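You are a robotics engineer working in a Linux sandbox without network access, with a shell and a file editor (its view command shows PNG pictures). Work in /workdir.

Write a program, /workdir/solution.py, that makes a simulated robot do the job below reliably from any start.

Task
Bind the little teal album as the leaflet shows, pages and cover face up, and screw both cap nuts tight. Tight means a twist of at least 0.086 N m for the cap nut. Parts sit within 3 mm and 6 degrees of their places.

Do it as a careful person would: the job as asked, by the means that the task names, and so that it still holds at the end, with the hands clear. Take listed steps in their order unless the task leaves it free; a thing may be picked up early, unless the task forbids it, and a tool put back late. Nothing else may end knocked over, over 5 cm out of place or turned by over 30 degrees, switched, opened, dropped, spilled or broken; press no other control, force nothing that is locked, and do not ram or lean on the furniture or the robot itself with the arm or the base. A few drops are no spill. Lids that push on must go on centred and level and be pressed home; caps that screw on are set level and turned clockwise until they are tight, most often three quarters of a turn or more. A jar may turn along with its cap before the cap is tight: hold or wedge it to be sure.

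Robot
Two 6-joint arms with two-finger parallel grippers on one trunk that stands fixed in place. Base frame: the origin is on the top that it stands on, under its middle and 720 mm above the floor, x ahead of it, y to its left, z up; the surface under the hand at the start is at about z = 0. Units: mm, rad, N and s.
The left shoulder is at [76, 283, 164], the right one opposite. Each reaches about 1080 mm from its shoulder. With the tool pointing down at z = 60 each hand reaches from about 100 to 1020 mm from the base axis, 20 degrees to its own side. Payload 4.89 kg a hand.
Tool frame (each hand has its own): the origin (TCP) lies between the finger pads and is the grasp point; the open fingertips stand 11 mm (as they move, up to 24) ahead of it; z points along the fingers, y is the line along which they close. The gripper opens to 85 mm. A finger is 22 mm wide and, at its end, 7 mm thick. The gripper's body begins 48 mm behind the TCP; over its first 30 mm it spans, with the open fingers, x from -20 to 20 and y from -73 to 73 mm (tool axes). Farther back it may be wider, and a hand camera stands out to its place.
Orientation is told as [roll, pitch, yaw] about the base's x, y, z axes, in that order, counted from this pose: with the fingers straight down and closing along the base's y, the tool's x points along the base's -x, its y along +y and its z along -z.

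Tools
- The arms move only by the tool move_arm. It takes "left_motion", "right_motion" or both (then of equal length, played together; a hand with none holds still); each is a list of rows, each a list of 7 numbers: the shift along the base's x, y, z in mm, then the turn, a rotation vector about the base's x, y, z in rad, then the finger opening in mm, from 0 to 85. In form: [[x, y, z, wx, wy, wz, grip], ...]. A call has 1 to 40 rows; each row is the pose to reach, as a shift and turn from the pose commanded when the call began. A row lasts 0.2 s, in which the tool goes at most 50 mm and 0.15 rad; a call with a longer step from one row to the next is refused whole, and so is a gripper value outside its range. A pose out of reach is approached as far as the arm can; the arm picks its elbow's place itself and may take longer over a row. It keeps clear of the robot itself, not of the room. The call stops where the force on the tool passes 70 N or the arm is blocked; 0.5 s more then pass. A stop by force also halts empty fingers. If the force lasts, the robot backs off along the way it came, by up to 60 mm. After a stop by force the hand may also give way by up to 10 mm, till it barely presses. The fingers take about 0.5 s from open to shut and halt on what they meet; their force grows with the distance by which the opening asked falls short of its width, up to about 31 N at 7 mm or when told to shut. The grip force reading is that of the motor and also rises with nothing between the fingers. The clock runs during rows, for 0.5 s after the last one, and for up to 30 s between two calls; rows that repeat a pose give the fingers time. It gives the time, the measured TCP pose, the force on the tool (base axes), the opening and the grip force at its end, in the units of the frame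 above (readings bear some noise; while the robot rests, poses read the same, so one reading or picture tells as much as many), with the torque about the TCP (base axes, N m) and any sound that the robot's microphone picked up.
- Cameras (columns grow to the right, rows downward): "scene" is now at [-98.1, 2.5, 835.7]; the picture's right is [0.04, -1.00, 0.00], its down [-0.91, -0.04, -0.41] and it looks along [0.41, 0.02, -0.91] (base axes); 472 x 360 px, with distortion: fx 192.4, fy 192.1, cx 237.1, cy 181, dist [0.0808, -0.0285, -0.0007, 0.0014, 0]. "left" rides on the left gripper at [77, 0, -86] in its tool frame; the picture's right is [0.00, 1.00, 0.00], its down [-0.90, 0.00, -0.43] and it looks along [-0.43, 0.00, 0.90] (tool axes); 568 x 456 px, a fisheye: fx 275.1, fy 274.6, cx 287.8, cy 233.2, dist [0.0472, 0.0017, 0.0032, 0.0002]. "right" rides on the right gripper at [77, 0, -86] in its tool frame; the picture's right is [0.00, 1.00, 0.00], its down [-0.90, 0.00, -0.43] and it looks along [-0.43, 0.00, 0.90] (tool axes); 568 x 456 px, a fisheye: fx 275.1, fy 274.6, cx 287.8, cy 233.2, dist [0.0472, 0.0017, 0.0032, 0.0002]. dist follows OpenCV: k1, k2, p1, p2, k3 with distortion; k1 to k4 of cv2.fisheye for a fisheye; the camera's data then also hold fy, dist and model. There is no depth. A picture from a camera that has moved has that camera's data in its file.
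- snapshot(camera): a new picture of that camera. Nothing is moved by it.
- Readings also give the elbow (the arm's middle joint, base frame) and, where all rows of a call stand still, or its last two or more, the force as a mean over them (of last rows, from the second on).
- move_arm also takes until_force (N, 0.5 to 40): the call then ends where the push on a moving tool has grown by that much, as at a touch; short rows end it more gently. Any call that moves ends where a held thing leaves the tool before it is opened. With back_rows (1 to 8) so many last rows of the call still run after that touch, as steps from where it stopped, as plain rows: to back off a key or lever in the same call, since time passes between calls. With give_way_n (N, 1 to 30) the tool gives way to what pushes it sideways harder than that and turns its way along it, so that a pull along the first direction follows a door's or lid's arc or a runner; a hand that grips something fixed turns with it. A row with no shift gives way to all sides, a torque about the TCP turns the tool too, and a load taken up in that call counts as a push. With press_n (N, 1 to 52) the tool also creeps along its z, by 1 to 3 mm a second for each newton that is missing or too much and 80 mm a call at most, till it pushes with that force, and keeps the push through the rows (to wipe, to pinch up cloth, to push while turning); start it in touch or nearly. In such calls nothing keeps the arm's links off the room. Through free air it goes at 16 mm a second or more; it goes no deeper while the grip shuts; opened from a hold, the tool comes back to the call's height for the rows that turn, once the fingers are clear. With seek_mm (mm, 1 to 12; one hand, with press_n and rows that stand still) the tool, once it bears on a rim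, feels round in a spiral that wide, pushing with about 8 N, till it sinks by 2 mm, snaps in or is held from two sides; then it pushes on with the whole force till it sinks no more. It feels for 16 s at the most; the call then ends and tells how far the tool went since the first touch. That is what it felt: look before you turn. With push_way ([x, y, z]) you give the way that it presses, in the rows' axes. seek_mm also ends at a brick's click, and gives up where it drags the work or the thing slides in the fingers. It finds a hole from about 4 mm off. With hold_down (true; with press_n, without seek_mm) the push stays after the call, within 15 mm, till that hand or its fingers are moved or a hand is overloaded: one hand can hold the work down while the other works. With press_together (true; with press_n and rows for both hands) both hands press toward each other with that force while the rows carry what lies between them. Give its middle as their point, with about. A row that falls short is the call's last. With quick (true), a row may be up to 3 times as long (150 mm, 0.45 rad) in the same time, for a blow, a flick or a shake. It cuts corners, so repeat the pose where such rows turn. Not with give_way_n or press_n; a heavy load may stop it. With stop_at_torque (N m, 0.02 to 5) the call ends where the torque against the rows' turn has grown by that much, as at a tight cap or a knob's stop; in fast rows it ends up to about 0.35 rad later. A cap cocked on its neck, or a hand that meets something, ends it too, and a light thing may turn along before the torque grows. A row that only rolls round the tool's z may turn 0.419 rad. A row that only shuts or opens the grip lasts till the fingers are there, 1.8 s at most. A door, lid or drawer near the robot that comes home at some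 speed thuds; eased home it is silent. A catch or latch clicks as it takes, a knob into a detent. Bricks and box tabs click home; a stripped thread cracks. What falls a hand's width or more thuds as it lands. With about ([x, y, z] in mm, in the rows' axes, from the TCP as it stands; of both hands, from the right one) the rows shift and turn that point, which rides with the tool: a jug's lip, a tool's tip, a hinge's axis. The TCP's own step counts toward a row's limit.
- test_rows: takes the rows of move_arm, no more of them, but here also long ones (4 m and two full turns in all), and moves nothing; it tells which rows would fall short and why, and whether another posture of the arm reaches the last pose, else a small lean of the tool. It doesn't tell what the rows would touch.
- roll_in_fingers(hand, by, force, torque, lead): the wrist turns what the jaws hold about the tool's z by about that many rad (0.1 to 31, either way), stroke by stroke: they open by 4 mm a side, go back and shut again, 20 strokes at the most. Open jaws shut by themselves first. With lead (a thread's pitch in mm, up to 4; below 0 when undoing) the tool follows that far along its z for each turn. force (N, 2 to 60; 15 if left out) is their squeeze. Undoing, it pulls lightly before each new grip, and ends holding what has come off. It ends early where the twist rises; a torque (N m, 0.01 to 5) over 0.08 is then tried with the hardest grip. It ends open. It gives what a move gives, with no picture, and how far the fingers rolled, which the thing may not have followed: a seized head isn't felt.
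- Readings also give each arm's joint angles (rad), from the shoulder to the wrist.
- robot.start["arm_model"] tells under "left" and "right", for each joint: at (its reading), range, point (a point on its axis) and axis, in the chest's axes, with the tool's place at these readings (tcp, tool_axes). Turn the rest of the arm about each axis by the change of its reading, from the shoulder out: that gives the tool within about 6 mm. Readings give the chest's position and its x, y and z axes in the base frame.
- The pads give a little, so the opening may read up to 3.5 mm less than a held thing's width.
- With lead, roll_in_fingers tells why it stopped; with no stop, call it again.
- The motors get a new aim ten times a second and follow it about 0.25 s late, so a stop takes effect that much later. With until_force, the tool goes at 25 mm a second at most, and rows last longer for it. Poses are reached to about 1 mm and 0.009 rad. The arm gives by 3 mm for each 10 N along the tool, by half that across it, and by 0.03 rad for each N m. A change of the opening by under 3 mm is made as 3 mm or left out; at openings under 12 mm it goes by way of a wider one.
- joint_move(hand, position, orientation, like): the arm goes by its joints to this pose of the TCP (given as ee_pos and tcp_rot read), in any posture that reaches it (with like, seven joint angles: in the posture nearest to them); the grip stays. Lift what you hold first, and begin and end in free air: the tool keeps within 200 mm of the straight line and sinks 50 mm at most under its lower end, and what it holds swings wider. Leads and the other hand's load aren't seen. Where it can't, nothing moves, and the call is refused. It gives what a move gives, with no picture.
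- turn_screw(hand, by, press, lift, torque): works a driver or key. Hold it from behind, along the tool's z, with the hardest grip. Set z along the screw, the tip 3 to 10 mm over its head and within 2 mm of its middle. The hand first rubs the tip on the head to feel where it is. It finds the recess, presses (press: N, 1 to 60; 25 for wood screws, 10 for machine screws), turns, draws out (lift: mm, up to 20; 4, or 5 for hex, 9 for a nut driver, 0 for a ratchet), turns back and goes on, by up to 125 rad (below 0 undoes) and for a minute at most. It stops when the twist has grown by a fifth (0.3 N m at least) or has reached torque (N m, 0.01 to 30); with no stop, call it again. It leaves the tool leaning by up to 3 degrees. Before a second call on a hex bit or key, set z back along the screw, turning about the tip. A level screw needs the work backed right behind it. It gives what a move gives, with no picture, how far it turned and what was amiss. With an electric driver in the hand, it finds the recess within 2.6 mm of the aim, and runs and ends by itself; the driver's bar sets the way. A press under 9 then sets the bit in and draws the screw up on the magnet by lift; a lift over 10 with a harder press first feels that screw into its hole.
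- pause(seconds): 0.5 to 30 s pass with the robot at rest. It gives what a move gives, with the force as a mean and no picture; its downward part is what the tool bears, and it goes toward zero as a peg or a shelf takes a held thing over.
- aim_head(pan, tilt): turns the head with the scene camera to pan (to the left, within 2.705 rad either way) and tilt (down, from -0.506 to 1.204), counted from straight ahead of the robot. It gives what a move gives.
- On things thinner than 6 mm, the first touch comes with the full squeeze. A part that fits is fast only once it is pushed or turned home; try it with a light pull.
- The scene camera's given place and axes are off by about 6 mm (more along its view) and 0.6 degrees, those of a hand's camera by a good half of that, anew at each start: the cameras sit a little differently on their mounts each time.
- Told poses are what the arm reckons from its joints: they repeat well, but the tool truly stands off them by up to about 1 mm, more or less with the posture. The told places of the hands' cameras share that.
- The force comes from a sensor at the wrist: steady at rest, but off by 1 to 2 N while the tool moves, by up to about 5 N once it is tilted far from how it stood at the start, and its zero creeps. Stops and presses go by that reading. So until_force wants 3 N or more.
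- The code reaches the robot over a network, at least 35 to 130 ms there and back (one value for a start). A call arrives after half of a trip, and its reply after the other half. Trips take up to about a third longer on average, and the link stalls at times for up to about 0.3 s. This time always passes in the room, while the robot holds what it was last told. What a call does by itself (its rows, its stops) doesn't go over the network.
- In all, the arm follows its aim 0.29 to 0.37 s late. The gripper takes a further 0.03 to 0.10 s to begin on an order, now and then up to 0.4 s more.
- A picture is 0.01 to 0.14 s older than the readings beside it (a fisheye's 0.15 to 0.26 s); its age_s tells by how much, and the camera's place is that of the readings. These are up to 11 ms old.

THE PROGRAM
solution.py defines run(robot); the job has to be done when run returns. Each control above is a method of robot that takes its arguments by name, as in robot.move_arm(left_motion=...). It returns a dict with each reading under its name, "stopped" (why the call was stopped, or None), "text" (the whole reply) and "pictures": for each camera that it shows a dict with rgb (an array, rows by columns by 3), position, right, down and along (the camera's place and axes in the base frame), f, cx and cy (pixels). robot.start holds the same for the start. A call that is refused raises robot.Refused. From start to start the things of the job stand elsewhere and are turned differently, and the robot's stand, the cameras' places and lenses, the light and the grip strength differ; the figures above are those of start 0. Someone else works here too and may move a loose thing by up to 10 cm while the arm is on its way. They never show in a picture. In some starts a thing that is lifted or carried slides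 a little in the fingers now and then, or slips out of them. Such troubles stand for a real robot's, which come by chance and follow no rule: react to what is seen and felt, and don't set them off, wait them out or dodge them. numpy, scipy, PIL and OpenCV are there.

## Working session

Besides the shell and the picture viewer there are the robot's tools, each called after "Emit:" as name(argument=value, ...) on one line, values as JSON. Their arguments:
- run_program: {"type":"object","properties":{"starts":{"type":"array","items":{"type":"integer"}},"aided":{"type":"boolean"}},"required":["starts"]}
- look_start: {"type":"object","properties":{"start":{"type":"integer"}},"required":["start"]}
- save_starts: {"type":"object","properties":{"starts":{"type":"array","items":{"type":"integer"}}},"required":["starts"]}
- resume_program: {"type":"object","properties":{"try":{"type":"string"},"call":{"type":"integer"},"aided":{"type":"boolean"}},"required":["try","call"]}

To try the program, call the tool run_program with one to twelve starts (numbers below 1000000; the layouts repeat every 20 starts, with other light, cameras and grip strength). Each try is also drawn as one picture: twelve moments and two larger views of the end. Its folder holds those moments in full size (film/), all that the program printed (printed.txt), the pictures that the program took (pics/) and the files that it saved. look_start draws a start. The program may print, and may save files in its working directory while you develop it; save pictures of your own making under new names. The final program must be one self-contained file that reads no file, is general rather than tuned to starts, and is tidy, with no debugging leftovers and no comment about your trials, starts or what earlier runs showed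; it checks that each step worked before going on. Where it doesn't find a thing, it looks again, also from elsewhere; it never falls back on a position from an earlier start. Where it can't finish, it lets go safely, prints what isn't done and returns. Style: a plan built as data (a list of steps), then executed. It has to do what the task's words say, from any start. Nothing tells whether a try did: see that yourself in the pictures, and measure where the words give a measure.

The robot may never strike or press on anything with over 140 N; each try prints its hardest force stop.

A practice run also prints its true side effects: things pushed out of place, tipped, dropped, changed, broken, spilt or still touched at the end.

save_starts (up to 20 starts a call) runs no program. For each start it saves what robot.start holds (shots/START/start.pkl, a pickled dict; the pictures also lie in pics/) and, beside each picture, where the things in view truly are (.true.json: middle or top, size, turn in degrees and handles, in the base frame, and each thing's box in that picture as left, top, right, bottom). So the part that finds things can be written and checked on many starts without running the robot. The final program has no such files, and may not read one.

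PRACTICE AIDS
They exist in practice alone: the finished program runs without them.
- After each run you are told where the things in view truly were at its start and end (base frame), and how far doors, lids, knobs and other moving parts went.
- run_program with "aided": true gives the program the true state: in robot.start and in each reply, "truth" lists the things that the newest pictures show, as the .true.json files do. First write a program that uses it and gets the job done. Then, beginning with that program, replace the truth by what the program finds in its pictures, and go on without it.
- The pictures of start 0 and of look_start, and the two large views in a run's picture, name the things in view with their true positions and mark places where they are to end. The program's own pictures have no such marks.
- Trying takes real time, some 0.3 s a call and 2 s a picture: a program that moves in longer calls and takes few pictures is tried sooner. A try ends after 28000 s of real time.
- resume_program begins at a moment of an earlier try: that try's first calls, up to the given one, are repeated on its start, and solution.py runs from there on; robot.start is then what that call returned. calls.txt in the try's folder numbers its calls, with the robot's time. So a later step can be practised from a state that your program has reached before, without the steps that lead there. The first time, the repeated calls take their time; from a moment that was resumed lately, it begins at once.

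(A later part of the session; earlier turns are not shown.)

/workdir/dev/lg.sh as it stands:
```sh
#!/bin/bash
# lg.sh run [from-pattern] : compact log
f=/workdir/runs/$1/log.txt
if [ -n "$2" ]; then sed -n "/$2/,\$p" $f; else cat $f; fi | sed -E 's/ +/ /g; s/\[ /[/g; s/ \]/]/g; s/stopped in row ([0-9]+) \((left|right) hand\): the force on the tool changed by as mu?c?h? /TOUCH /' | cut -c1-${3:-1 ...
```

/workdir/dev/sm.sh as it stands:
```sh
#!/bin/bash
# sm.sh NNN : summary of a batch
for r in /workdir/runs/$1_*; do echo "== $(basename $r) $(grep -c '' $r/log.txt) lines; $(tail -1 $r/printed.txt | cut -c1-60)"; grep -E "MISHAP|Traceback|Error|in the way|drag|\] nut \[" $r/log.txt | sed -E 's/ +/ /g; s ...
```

```bash
cd /workdir; dev/sm.sh 038; dev/lg.sh 038_start60 "thread the cream" | head -120
```

```text
== 038_start60 191 lines; Stopped: there was no room to grasp the cream page. Not done
[19] MISHAP the right hand  row 6 (right hand): the held thing left the tool
[60] MISHAP the left hand  row 8 (left hand): the held thing left the tool
[65] MISHAP the cream page sits askew in the fingers
[69] MISHAP the left hand  row 6 (left hand): the held thing left the tool
[73] drag cream page [286.32 2.88 49.15] hd 180.00 lean [ 0. -0.] by [50. 0. 0.]
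[73] MISHAP there was no room to grasp the cream page
[75] MISHAP the cream page is no longer where it was
[77] drag cream page [286.57 2.67 49.21] hd 180.00 lean [ 0. -0.] by [50. 0. 0.]
[77] MISHAP there was no room to grasp the cream page
[79] MISHAP the cream page is no longer where it was
[81] drag cream page [286.46 2.83 48.58] hd 180.00 lean [ 0. -0.] by [50. 0. 0.]
[81] MISHAP there was no room to grasp the cream page
[83] MISHAP the cream page is no longer where it was
[85] drag cream page [286.46 2.99 48.47] hd 180.00 lean [ 0. -0.] by [50. 0. 0.]
[85] MISHAP there was no room to grasp the cream page
[87] MISHAP the cream page is no longer where it was
[89] drag cream page [286.54 2.87 48.61] hd 180.00 lean [ 0. -0.] by [50. 0. 0.]
[89] MISHAP there was no room to grasp the cream page
== 038_start61 233 lines; The album is bound.
[61] MISHAP the cream page sits askew in the fingers
[89] nut [319.07 -25.09 36.43]  0.85 over its seat 0.03
[90] MISHAP the cap nut is no longer where it was
[92] MISHAP the cap nut is no longer where it was
[94] MISHAP the cap nut is no longer where it was
[96] MISHAP the cap nut is no longer where it was
[98] MISHAP the cap nut is no longer where it was
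[103] MISHAP the cap nut had to be stood level first
[115] nut [ 319.48 -105.33 37.1 ]  0.85 over its seat 0.7
== 038_start62 254 lines; The album is bound.
[78] MISHAP the spacer strip does not go over the posts
[119] nut [319.99 -25.15 36.87]  0.77 over its seat 0.47
[130] nut [ 319.89 -105.34 36.74]  0.77 over its seat 0.34
== 038_start63 197 lines; The album is bound.
[87] nut [319.89 -25.19 36.1 ]  0.85 over its seat 0.3
[91] MISHAP the right hand  row 4 (right hand): the held thing left the tool
[104] nut [ 320.15 -105.07 36.32]  0.74 over its seat 0.52
== 038_start64 186 lines; The album is bound.
[88] nut [319.65 -24.51 36.82]  0.8 over its seat 0.72
[99] nut [ 320.09 -104.28 36.83]  0.79 over its seat 0.73
== 038_start65 209 lines; The album is bound.
[38] MISHAP the pink page has moved
[95] nut [319.61 -25.4 36.77]  0.77 over its seat 0.47
[108] nut [ 319.88 -105.07 36.76]  0.63 over its seat 0.46
== 038_start66 177 lines; The album is bound.
[71] MISHAP the cap nut has moved
[83] nut [319.07 -24.92 36.78]  0.76 over its seat 0.48
[94] nut [ 319.28 -105.62 36.96]  0.75 over its seat 0.76
== 038_start68 208 lines; The album is bound.
[92] nut [319.09 -24.03 36.93]  0.75 over its seat 0.83
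[96] MISHAP the cap nut had to be stood level first
[108] nut [ 319.48 -104.02 37.1 ]  0.83 over its seat 1.0
== 038_start69 189 lines; The album is bound.
[85] nut [319.4 75.09 37.09]  0.77 over its seat 0.78
[100] nut [318.89 -4.94 37.01]  0.68 over its seat 0.71
== 038_start71 249 lines; The album is bound.
[19] MISHAP the yellow page sits askew in the fingers
[32] MISHAP the right hand  row 11 (right hand): the held thing left the tool
[50] MISHAP the pink page sits askew in the fingers
[63] MISHAP the left hand  row 11 (left hand): the held thing left the tool
[103] MISHAP the right hand  row 7 (right hand): the held thing left the tool
[116] nut [318.44 -24.31 36.69]  0.86 over its seat 0.49
[127] nut [ 318.52 -104.78 36.39]  0.75 over its seat 0.19
[57] ===== thread the cream page onto the posts
 <cp 5 t=270.8>
[58] inspect cream page [338.37 182.21 15.82] hd 138.89 lean [6.5 -0.4] 1.0
[58] grasp [319.47 196.88 32.76] hd 138.89 lean [6.5 -0.4] open 64.0 grounded False cost 0.31
[59] last look [337.69 182.24 16.27] hd 138.78 lean [6.3 -0.2] 1.0
[59] feel None [320.06 196.23 36.6] hd 139.03 lean [6.3 -0.5] [0.5, 0.5, 0.6]
[59] feel None [319.76 197.53 32.6] hd 139.03 lean [6.3 -0.5] [0.5, 0.2, 0.9]
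[59] gripped opening 55.7 force 19.6 [0.3, 0.4, 1.1] short 0.05
[60] in hand [24.99 0.04 -15.2] hd 179.67 lean [0.2 -0.1] 0.96 was [25.03 0. -15.46] hd -179.75 lean [-0.1 0.] opening 55.7
[60] MISHAP the left hand was stopped: stopped in row 8 (left hand): the held thing left the tool; the commanded pose is now the measured one
 <cp 6 t=287.8>
[61] board watch ['right'] [-0.36 -0.11 -0.] hd 0.02 lean [0. 0.] 0.91 0.96 [1. 0.91 nan 1.]
[62] found cream page [327.11 141.77 13.65] hd 169.34 lean [-11.5 1.7] 1.0
[63] inspect cream page [326.91 141.78 13.58] hd 169.43 lean [-11.8 1.6] 1.0
[63] grasp [313.38 144.1 27.43] hd 169.43 lean [1.6 8.5] open 64.0 grounded True cost 3.7
[64] last look [326.78 141.72 13.82] hd 169.44 lean [-11.8 1.5] 1.0
[64] feel None [314.16 143.73 31.8] hd 169.63 lean [1.5 8.3] [0.3, 0.0, 0.5]
[64] feel TOUCH [312.96 144.33 25.3] hd 169.63 lean [1.5 8.3] [0.2, 0.7, 1.4]
[64] gripped opening 54.7 force 19.4 [-1.9, 0.2, 3.3] short -2.32
[65] in hand [16.23 0.19 -11.62] hd 179.98 lean [-12.3 -9.1] 0.99 was [15.7 0. -11.74] hd -179.74 lean [-12.1 -9.1] opening 54.7
[65] MISHAP the cream page sits askew in the fingers
 <cp 7 t=310.7>
[66] board watch ['right'] [-0.22 0.08 -0.] hd -0.02 lean [0. 0.] 0.91 0.91 [1. 0.83 nan 1.]
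[66] lay down cream page [334.65 24.66 8.2] hd -90.04 lean [0. 0.] on edge False
[66] feel None [337.66 10.73 40.7] hd -88.10 lean [-9.4 12.1] [0.1, 0.8, 0.1]
[66] feel TOUCH [337.86 10.53 34.1] hd -88.10 lean [-9.4 12.1] [0.1, 0.3, 0.4]
[67] inspect cream page [334.19 24.6 8.2] hd -90.05 lean [-0. -0.] 0.99
[67] grasp [334.19 21.32 27.51] hd 89.95 lean [9.2 -0.] open 64.0 grounded True cost 1.58
[68] last look [334.25 24.76 8.17] hd -90.11 lean [-0.9 -0.7] 1.0
[68] feel None [334.56 20.33 31.7] hd 89.70 lean [9.1 -0.2] [0.5, 0.1, 1.1]
[68] feel TOUCH [334.16 22.13 25.5] hd 89.70 lean [9. -0.2] [0.3, -0.1, 1.3]
[68] gripped opening 55.7 force 19.9 [0.1, 0.8, 4.1] short -2.1
[69] in hand [-0.31 0.09 -19.62] hd -0.25 lean [0.2 -9.4] 0.94 was [0.08 0. -19.83] hd -0.27 lean [-0.1 -9.] opening 55.7
[69] MISHAP the left hand was stopped: stopped in row 6 (left hand): the held thing left the tool; the commanded pose is now the measured one
 <cp 8 t=348.4>
[70] board watch ['right'] [-0.25 -0.14 -0.] hd 0.02 lean [0. 0.] 0.91 0.98 [1. 0.96 nan 1.]
[71] on posts? [249.7 -15.55 20.26] hd -89.83 lean [-0.9 -8.6] 0.0 rise [1.41 2.66]
[72] found cream page [286.06 2.67 25.35] hd -89.07 lean [-0.8 36.7] 1.0
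[73] inspect cream page [286.32 2.88 25.51] hd -89.17 lean [-0.8 37.] 1.0
[73] drag cream page [286.32 2.88 49.15] hd 180.00 lean [0. -0.] by [50. 0. 0.]
[73] feel TOUCH [286.86 2.13 56.2] hd 179.89 lean [0. 0.2] [1.1, -0.1, 0.4]
[73] wipe fell short [336.66 2.83 39.7] hd 179.89 lean [0. 0.2] [0.7, 0.1, 0.6]
[73] MISHAP there was no room to grasp the cream page
 <cp 9 t=383.3>
[74] board watch ['right'] [-0.31 -0.04 -0.] hd 0.00 lean [0. 0.] 0.91 0.98 [1. 0.96 nan 1.]
[75] gone cream page [336.32 2.88 25.51] hd -89.17 lean [-0.8 37.] 0.01
[75] found cream page [281.8 2.16 15.29] hd -89.82 lean [-0.6 10.3] 0.8
[75] MISHAP the cream page is no longer where it was
 <cp 10 t=390.6>
[76] board watch ['right'] [-0.25 0.06 -0.] hd -0.01 lean [0. 0.] 0.91 0.96 [1. 0.91 nan 1.]
[77] shifted cream page [281.8 2.16 15.29] hd -89.82 lean [-0.6 10.3] to [286.57 2.64 25.4] hd -89.90 lean [-0.1 36.3] 1.0
[77] inspect cream page [286.57 2.67 25.57] hd -89.90 lean [-0. 36.4] 1.0
[77] drag cream page [286.57 2.67 49.21] hd 180.00 lean [0. -0.] by [50. 0. 0.]
[77] feel TOUCH [286.86 2.73 56.2] hd -179.71 lean [-0. 0.1] [0.7, 0.0, 1.3]
[77] wipe fell short [336.86 2.73 38.4] hd -179.71 lean [-0. 0.1] [0.3, 0.4, 0.5]
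[77] MISHAP there was no room to grasp the cream page
 <cp 11 t=416.8>
[78] board watch ['right'] [-0.29 -0.05 -0.] hd 0.00 lean [0. 0.] 0.91 0.98 [1. 0.96 nan 1.]
[79] gone cream page [336.57 2.67 25.57] hd -89.90 lean [-0. 36.4] 0.01
[79] found cream page [282.05 2.49 15.47] hd -89.98 lean [-0.5 11.6] 0.8
[79] MISHAP the cream page is no longer where it was
 <cp 12 t=423.6>
[80] board watch ['right'] [-0.28 0.04 -0.] hd -0.01 lean [0. 0.] 0.91 0.96 [1. 0.91 nan 1.]
[81] shifted cream page [282.05 2.49 15.47] hd -89.98 lean [-0.5 11.6] to [286.46 2.81 24.81] hd -89.98 lean [-0.3 35.9] 1.0
[81] inspect cream page [286.46 2.83 24.94] hd -89.98 lean [-0.2 36.] 1.0
[81] drag cream page [286.46 2.83 48.58] hd 180.00 lean [0. -0.] by [50. 0. 0.]
[81] feel TOUCH [286.76 2.63 56.] hd 179.83 lean [0.1 0.1] [1.1, 0.0, 0.8]
[81] wipe fell short [336.86 2.53 38.3] hd 179.83 lean [0.1 0.1] [0.7, 0.8, 0.5]
[81] MISHAP there was no room to grasp the cream page
 <cp 13 t=449.2>
[82] board watch ['right'] [-0.26 -0.06 -0.] hd -0.00 lean [0. 0.] 0.91 0.98 [1. 0.96 nan 1.]
[83] gone cream page [336.46 2.83 24.94] hd -89.98 lean [-0.2 36.] 0.01
[83] found cream page [286.43 2.8 24.08] hd -89.85 lean [-0.7 35.9] 1.0
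[83] MISHAP the cream page is no longer where it was
 <cp 14 t=455.9>
[84] board watch ['right'] [-0.28 -0.03 -0.] hd 0.00 lean [0. 0.] 0.91 0.96 [1. 0.91 nan 1.]
[85] inspect cream page [286.46 2.99 24.83] hd -89.98 lean [-0.2 35.9] 1.0
[85] drag cream page [286.46 2.99 48.47] hd 180.00 lean [0. -0.] by [50. 0. 0.]
[85] feel TOUCH [286.76 2.93 55.8] hd 179.83 lean [0.1 -0.] [0.9, 0.2, 0.8]
[85] wipe fell short [336.16 2.93 37.8] hd 179.83 lean [0.1 0.1] [0.3, 0.1, 0.4]
[85] MISHAP there was no room to grasp the cream page
 <cp 15 t=481.4>
[86] board watch ['right'] [-0.25 0. -0.] hd -0.00 lean [0. 0.] 0.91 0.98 [1. 0.96 nan 1.]
[87] gone cream page [336.46 2.99 24.83] hd -89.98 lean [-0.2 35.9] 0.01
[87] found cream page [286.19 2.5 24.09] hd -89.86 lean [-0.7 36.] 1.0
[87] MISHAP the cream page is no longer where it was
 <cp 16 t=487.9>
[88] board watch ['right'] [-0.31 -0.01 -0.] hd -0.00 lean [0. 0.] 0.91 0.96 [1. 0.91 nan 1.]
[89] inspect cream page [286.54 2.87 24.97] hd -90.01 lean [-0.2 36.] 1.0
[89] drag cream page [286.54 2.87 48.61] hd 180.00 lean [0. -0.] by [50. 0. 0.]
[89] feel TOUCH [286.86 2.83 55.7] hd 179.83 lean [0. -0.] [0.8, -0.1, 0.8]
[89] wipe fell short [336.36 2.63 37.5] hd 179.83 lean [0. 0.1] [0.3, 0.0, 0.3]
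[89] MISHAP there was no room to grasp the cream page
 <cp 17 t=513.3>
[90] board watch ['right'] [-0.31 -0.06 -0.] hd 0.00 lean [0. 0.] 0.91 0.98 [1. 0.96 nan 1.]
```

```bash
cd /workdir; wc -l src/*; cat src/50_bench.py
```

```text
  228 src/10_geometry.py
  262 src/20_vision.py
  193 src/30_finding.py
  179 src/40_hand.py
  274 src/50_bench.py
  554 src/60_job.py
 1690 total
# ---------------------------------------------------------------- the bench

SURE, PLAUSIBLE = 0.48, 0.33
CLEAR_HEIGHT = 46.0
DROOP = 16.0    # room left under a carried leaf, which may tip in the fingers


class Bench:
    """What is known of the table: the board, the leaflet, the album and the loose parts."""

    def __init__(self, board, leaflet, wanted):
        self.board, self.wanted = board, Counter(wanted)
        self.jig = board @ frame((0, JIG_Y, BACK.thickness))
        self.bound, self.loose = [], []
        self.height = self.crest = 0.0    # of the stack's top face and of its photos, over the back cover
        self.floors = [Box.spanning(board, (-900, 900), (-900, 900), (-50, -BOARD.thickness)),
                       Part(BOARD, board).box()]
        self.rests = [Box.spanning(board @ frame((x, y, 0)), (-REST_WIDTH / 2, REST_WIDTH / 2),
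                                   (-length / 2, length / 2), (0, REST_HEIGHT)) for x, y, length in RESTS]
        self.leaflet = Box.spanning(leaflet @ frame(axes=turn((-LEAFLET_LEAN, 0, 0))),
                                    (-LEAFLET_LENGTH / 2, LEAFLET_LENGTH / 2), (0, LEAFLET_DEPTH), (0, LEAFLET_HEIGHT))

    def obstacles(self, without=()):
        """Boxes round all that stands or lies on the board."""
        album = [Box.spanning(self.jig, (-75, 75), (-36.5, 36.5), (-BACK.thickness, 0.3)),
                 Box.spanning(self.jig, (-67, 67), (-28.5, 28.5), (-BACK.thickness, self.crest))]
        album += [Box.spanning(self.jig @ frame((x, POST_Y, 0)), (-2.5, 2.5), (-2.5, 2.5), (0, POST_HEIGHT))
                  for x in (-HOLE_X, HOLE_X)]
        return self.rests + album + [part.box() for part in self.bound + self.loose if part not in without]

    def bind(self, part):
        self.bound.append(part)
        self.wanted[part.kind] -= 1
        if part.kind is not NUT:
            self.height += part.kind.thickness
            self.crest = max(self.crest, self.height + part.kind.relief)

    def follow(self, motion):
        """Move the board and all that is on it."""
        self.board, self.jig = motion @ self.board, motion @ self.jig
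        for thing in self.floors + self.rests + self.bound + self.loose:
            thing.pose = motion @ thing.pose

    def lying(self, kind):
        return [part for part in self.loose if part.kind is kind]

    def refresh(self, views):
        """Drop the loose parts that these views show to be gone, and add the missing ones."""
        for part in list(self.loose):
            points = part.box().corners()
            showing = [view for view in nearest_views(part.pose, views)
                       if view.sees(points, [self.leaflet]).mean() > 0.7 and view.facing(part.pose) > 0.45
                       and np.linalg.norm(view.camera[:2, 3] - part.middle[:2]) < 0.9 * view.camera[2, 3]]
            if showing and not self.on_posts(part):
                now = measured(part.kind, part.pose, showing)
                if now.score < PLAUSIBLE:
                    note("gone", part.kind.name, desc(part.pose), round(now.score, 2))  #DEV
                    self.loose.remove(part)
                elif apart(now, part) > 3:
                    note("shifted", part.kind.name, desc(part.pose), "to", desc(now.pose), round(now.score, 2))  #DEV
                    part.pose = now.pose
        for kind, count in self.wanted.items():
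            if len(self.lying(kind)) < count:
                for part in find(kind, views):
                    known = any(other.kind is kind and same_place(other, part) for other in self.loose) \
                        or any(other.kind is kind and apart(other, part) < 3.5 for other in self.bound)
                    if part.score > SURE and not known and len(self.lying(kind)) < count:
                        note("found", kind.name, desc(part.pose), round(part.score, 2))  #DEV
                        self.loose.append(part)

    def lying_on(self, part):
        """The loose parts that would be lifted along with this one."""
        above = []
        for other in self.loose:
            x, y, z = placed(inverse(part.pose), other.underside()).T
            over = (np.abs(x) < part.kind.length / 2) & (np.abs(y) < part.kind.width / 2)
            if other is not part and over.any() and np.median(z[over]) > -0.5 * part.kind.thickness - 0.5:
                above.append(other)
        return above

    def on_album(self):
        return self.lying_on(Part(BACK, self.jig))

    def on_posts(self, part):
        """Whether a leaf has both posts in its holes, or a nut has one in its thread."""
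        if part.kind is NUT:
            x, y, z = placed(inverse(self.jig), part.middle)
            return np.hypot(abs(x) - HOLE_X, y - POST_Y) < 3.5 and z < POST_HEIGHT + NUT.thickness - 1
        x, y, z = placed(inverse(self.jig), part.holes()).T
        return np.hypot(np.abs(x) - HOLE_X, y - POST_Y).max() < 3.5 and z.max() < POST_HEIGHT + 1

    def free_posts(self):
        capped = [np.sign(placed(inverse(self.jig), part.middle)[0]) for part in self.bound if part.kind is NUT]
        return [side * HOLE_X for side in (-1, 1) if side not in capped]

    def settled(self, part, views):
        """The part measured anew as lying flat on the board or the table, if it does."""
        kind, underside = part.kind, part.underside()
        floor = 5 + part.middle[2] - min(box.entry(part.middle + 5 * UP, -UP) for box in self.floors)
        if abs(underside[:, 2].mean() - floor) > 1.3 or np.abs(underside[:, 2] - floor).max() > 2.6:
            return part
        flat = measured(kind, level((*part.middle[:2], floor + kind.thickness), heading_of(part.pose)), views, (3, 2, 2), LYING)
        return flat if flat.score > 0.9 * part.score else part

    def stands_level(self, nut):
        """Whether a nut stands squarely on the board or the table, leaning on nothing."""
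        foot = nut.middle + UP * (1.5 - NUT.thickness)
        drop = np.min([box.entry(foot + 1.5 * ring(12), -UP) for box in self.floors], 0)
        return np.abs(drop - 1.5).max() < 1.3 \
            and all(box.distance(foot + 7.5 * ring(12)).min() > 0.2 for box in self.floors + self.obstacles([nut]))

    def allows(self, hand, tool, opening=None, spare=0.0):
        """Whether the hand can stand at this pose, clear of the leaflet."""
        return hand.reaches(tool, spare) and self.leaflet.distance(hand.hull(tool, opening)).min() > 4 + spare

    def routes(self, hand, goal):
        """Lists of poses that lead to the goal, over what lies on the table and round the leaflet."""
        height = CLEAR_HEIGHT + DROOP * bool(hand.load and hand.load.kind is not NUT)
        start, end = (shifted(pose, UP * max(0.0, height - hand.hull(pose)[:, 2].min())) for pose in (hand.aim, goal))
        ways = [[]]
        for x, y in (end[:2, 3], start[:2, 3], self.jig[:2, 3], (self.jig[0, 3] + 30, 200 * hand.side),
                     (330, 330 * hand.side), (330, 60 * hand.side)):
            spot = (x, y, max(start[2, 3], end[2, 3]))
            ways.append([frame(spot, start[:3, :3]), frame(spot, end[:3, :3])])
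        for way in ways:
            if all(self.allows(hand, pose, spare=-2.5) for pose in hand.path([start, *way, end], 20.0)[2:]):
                yield [start, *way, end, goal]

    def free_places(self, hand, kind, near):
        """Poses at which a part could lie flat on the board with room for the fingers, nearest first."""
        obstacles = self.obstacles()
        along, across = (26, 26) if kind is NUT else (kind.length / 2 + 6, kind.width / 2 + 16)
        patch = grid(np.linspace(-along, along, 21), np.linspace(-across, across, 13), [2 - kind.thickness])
        spots = placed(self.board, grid(np.arange(-400, 401, 20), np.arange(-90, 91, 15), [kind.thickness]))
        for spot in sorted(spots, key=lambda spot: np.linalg.norm(spot[:2] - near[:2, 3])):
            for heading in heading_of(self.board) + np.arange(4) * np.pi / 2:
                points = placed(level(spot, heading), patch)
                if hand.fold(frame(spot, FINGERS_DOWN)) > FOLD_NEAREST + 12 \
                        and self.floors[1].distance(points - 3 * UP).max() < 3 \
                        and all(box.distance(points).min() > 3 and np.isinf(box.entry(points, UP)).all()
                                for box in obstacles if box.distance(spot) < 110):
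                    yield level(spot, heading)


def apart(first, second):
    """How far two poses of a part lie apart, at its middle or at its ends."""
    reach = 0 if first.kind is NUT else first.kind.length / 2
    ends = [placed(part.pose, grid((-reach, reach), [0], [0])) for part in (first, second)]
    return min(np.linalg.norm(ends[0] - other, axis=1).max() for other in (ends[1], ends[1][::-1]))


# ---------------------------------------------------------------- choosing a grasp

OVERHANG = 2.5
MOST_OVERHANG = 8.0


@dataclass
class Grasp:
    """The tool's pose for shutting the fingers across a part, and their opening before."""
    tool: np.ndarray
    opening: float
    grounded: bool    # the fingertips have to go down to the floor
    cost: float

    def approach(self):
        """The poses before, at and after the grasp."""
        return advanced(self.tool, -60), self.tool, shifted(self.tool, UP * 35)


def overhang(kind, held):
    """How far the fingers reach below a part that has this pose in the tool frame."""
    return -placed(inverse(held), finger_points(kind.width))[:, 2].min() - kind.thickness


def on_edge(part):
    """Whether a strip leans so steeply that the fingers will take it by its faces."""
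    return part.kind is SPACER and abs(part.pose[2, 1]) > 0.48


def stances(part):
    """Ways to set the fingers across a part: their axes, the offset along it, and a cost."""
    if part.kind is NUT:
        for yaw, pitch, offset in grid(np.arange(24) * np.pi / 12, np.arange(-4, 5) * 0.15, (0, -3.5, 3.5, -7, 7)):
            yield tool_pose((0, 0, 0), yaw, (0, pitch, 0))[:3, :3], offset, \
                2 * abs(pitch) + 0.08 * abs(offset) + bool(pitch or offset)
        return
    roll = np.arctan2(part.pose[2, 1], part.pose[2, 2])
    askew = [roll] if on_edge(part) else [0.0] if abs(roll) < 0.03 else roll * np.array([0, 0.35, 0.7, 1])
    for flip, off_roll, pitch, offset in grid((0, np.pi), askew, (0, -0.16, 0.16, -0.26, 0.26, -0.36, 0.36, -0.48, 0.48),
                                              (0, -8, 8, -16, 16, -25, 25, -35, 35)):
        axes = part.pose[:3, :3] @ turn((-off_roll, 0, 0)) @ turn((0, pitch, 0)) @ turn(UP * flip) @ FINGERS_DOWN
        yield axes, offset, 2.5 * abs(pitch) + 2 * abs(off_roll) + 0.012 * abs(offset)


def grasp_at(part, axes, offset, opening, floors, obstacles):
    """The grasp with the fingers sunk as deep round the part as is useful and possible."""
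    kind, tip = part.kind, tip_reach(part.kind.width)
    along = axes[:, 0] if kind is NUT else part.pose[:3, 0]
    tool = advanced(frame(placed(part.pose, (0, 0, -kind.thickness / 2)) + offset * along, axes), -tip)
    pitch, roll = np.abs(axes[:, 2] @ part.pose[:3, :2])
    useful = 3.0 if kind is NUT else kind.width / 2 * roll - FINGER_WIDTH / 4 * pitch + kind.thickness / 2 + OVERHANG
    sweep = [finger_points(width) for width in (kind.width, opening)]
    starts = placed(advanced(tool, -100), np.vstack([*sweep, BODY_POINTS]))
    to_floor, to_obstacle = (min((box.entry(starts, axes[:, 2]).min() for box in boxes), default=np.inf) - 100
                             for boxes in (floors, obstacles))
    grounded = kind is not NUT and to_floor < min(useful - 0.5, to_obstacle - 1.2)
    tool = advanced(tool, to_floor if grounded else min(useful, to_floor - 0.6, to_obstacle - 0.8))
    held = inverse(tool) @ part.pose
    if kind is NUT:
        bite, enough = tip - placed(held, (0, 0, -NUT_DOME))[2], 5.4
    elif on_edge(part):
        bite, enough = tip - placed(held, (offset, 0, 0))[2], 4.0
    else:
        rims = [placed(held, grid(offset + np.linspace(-20, 20, 41), [side * kind.width / 2], [0])) for side in (-1, 1)]
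        bite = min(tip - rim[np.abs(rim[:, 0]) < FINGER_WIDTH / 2, 2].min(initial=np.inf) for rim in rims)
        # The pads' straight ends ride up a thin edge; their corners do not.
        bite, enough = bite - 1.5 * (pitch < 0.11), 3.0
    if bite < 0.42 * enough:
        return None
    cost = 2.5 * max(0.0, 1 - bite / enough) + 0.3 * grounded + 0.3 * (opening < kind.width + 7) \
        + 0.03 * (useful - min(useful, to_obstacle))
    return Grasp(tool, opening, grounded, cost + (overhang(kind, held) > MOST_OVERHANG - 1))


def grasps(bench, hand, part, without=()):
    """The feasible grasps, best first."""
    floors, near, found = [bench.floors[0], bench.floors[1].widened(1.0)], [], []
    for box in bench.obstacles([part, *without]):
        if box.half[:2].min() > 20 and np.isfinite(box.entry(part.middle + 3 * UP, -UP)):
            floors.append(box.widened(1.0))
        elif box.distance(part.middle) < 130:
            near.append(box)
    for axes, offset, cost in sorted(stances(part), key=lambda stance: stance[2]):
        while found and found[0].cost <= cost:
            yield found.pop(0)
        for spare, margin in ((8.0, 3.0), (8.0, 1.5), (4.5, 1.0)):
            grasp = grasp_at(part, axes, offset, part.kind.width + spare, floors, [box.widened(margin) for box in near])
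            if grasp and all(bench.allows(hand, advanced(grasp.tool, -back), grasp.opening, 1.0) for back in (0, 60)):
                grasp.cost += cost + 0.1 * (3 - margin) + 0.04 * abs(hand.wrist_angle(grasp.tool)[0]) \
                    + 0.15 * (not bench.allows(hand, grasp.tool, grasp.opening, 7.0))
                found = sorted(found + [grasp], key=lambda grasp: grasp.cost)
    yield from found


def best_grasp(bench, hand, part, without=()):
    return next(grasps(bench, hand, part, without), None)


def drags(bench, hand, part):
    """Ways to draw a part to where it can be grasped: the pose of the shut fingers on it, and the shift."""
    boxes = bench.floors + [box for box in bench.obstacles([part]) if box.distance(part.middle) < 240]
    spots = grid((0,), (0,), [0]) if part.kind is NUT else grid((0, -25, 25, -55, 55), (0, -4, 4), [part.kind.relief])

    def runs_into_something(points, shift, clearance):
        swept = points + np.linspace(0, 1, 16)[:, None, None] * shift
        return any(box.distance(swept).min() < min(clearance, box.distance(part.underside() + 1.5 * UP).min() - 0.3)
                   for box in boxes)

    for distance, direction in itertools.product((25, 50, 80, 110), ring(12)):
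        shift = distance * direction
        moved = Part(part.kind, shifted(part.pose, shift))
        if not hand.reaches(hand.upright_over(moved.middle + 20 * UP), 4.0) \
                or runs_into_something(part.underside() + 1.5 * UP, shift, 0.0) or not best_grasp(bench, hand, moved, [part]):
            continue
        for pitch, spot in itertools.product((0, -0.3, 0.3, -0.55, 0.55, -0.8, 0.8), placed(part.pose, spots)):
            for yaw in np.arange(12) * np.pi / 6:
                tool = tool_pose((0, 0, 0), yaw, (0, pitch, 0))
                points = hand.hull(tool, 0.0)
                tool = shifted(tool, spot - points[points[:, 2] < points[:, 2].min() + 0.5].mean(0))
                if all(bench.allows(hand, shifted(tool, share * shift), 0.0, 3.0) for share in (0, 0.5, 1)) \
                        and not runs_into_something(hand.hull(tool, 0.0), shift, 1.0):
                    yield tool, shift
```

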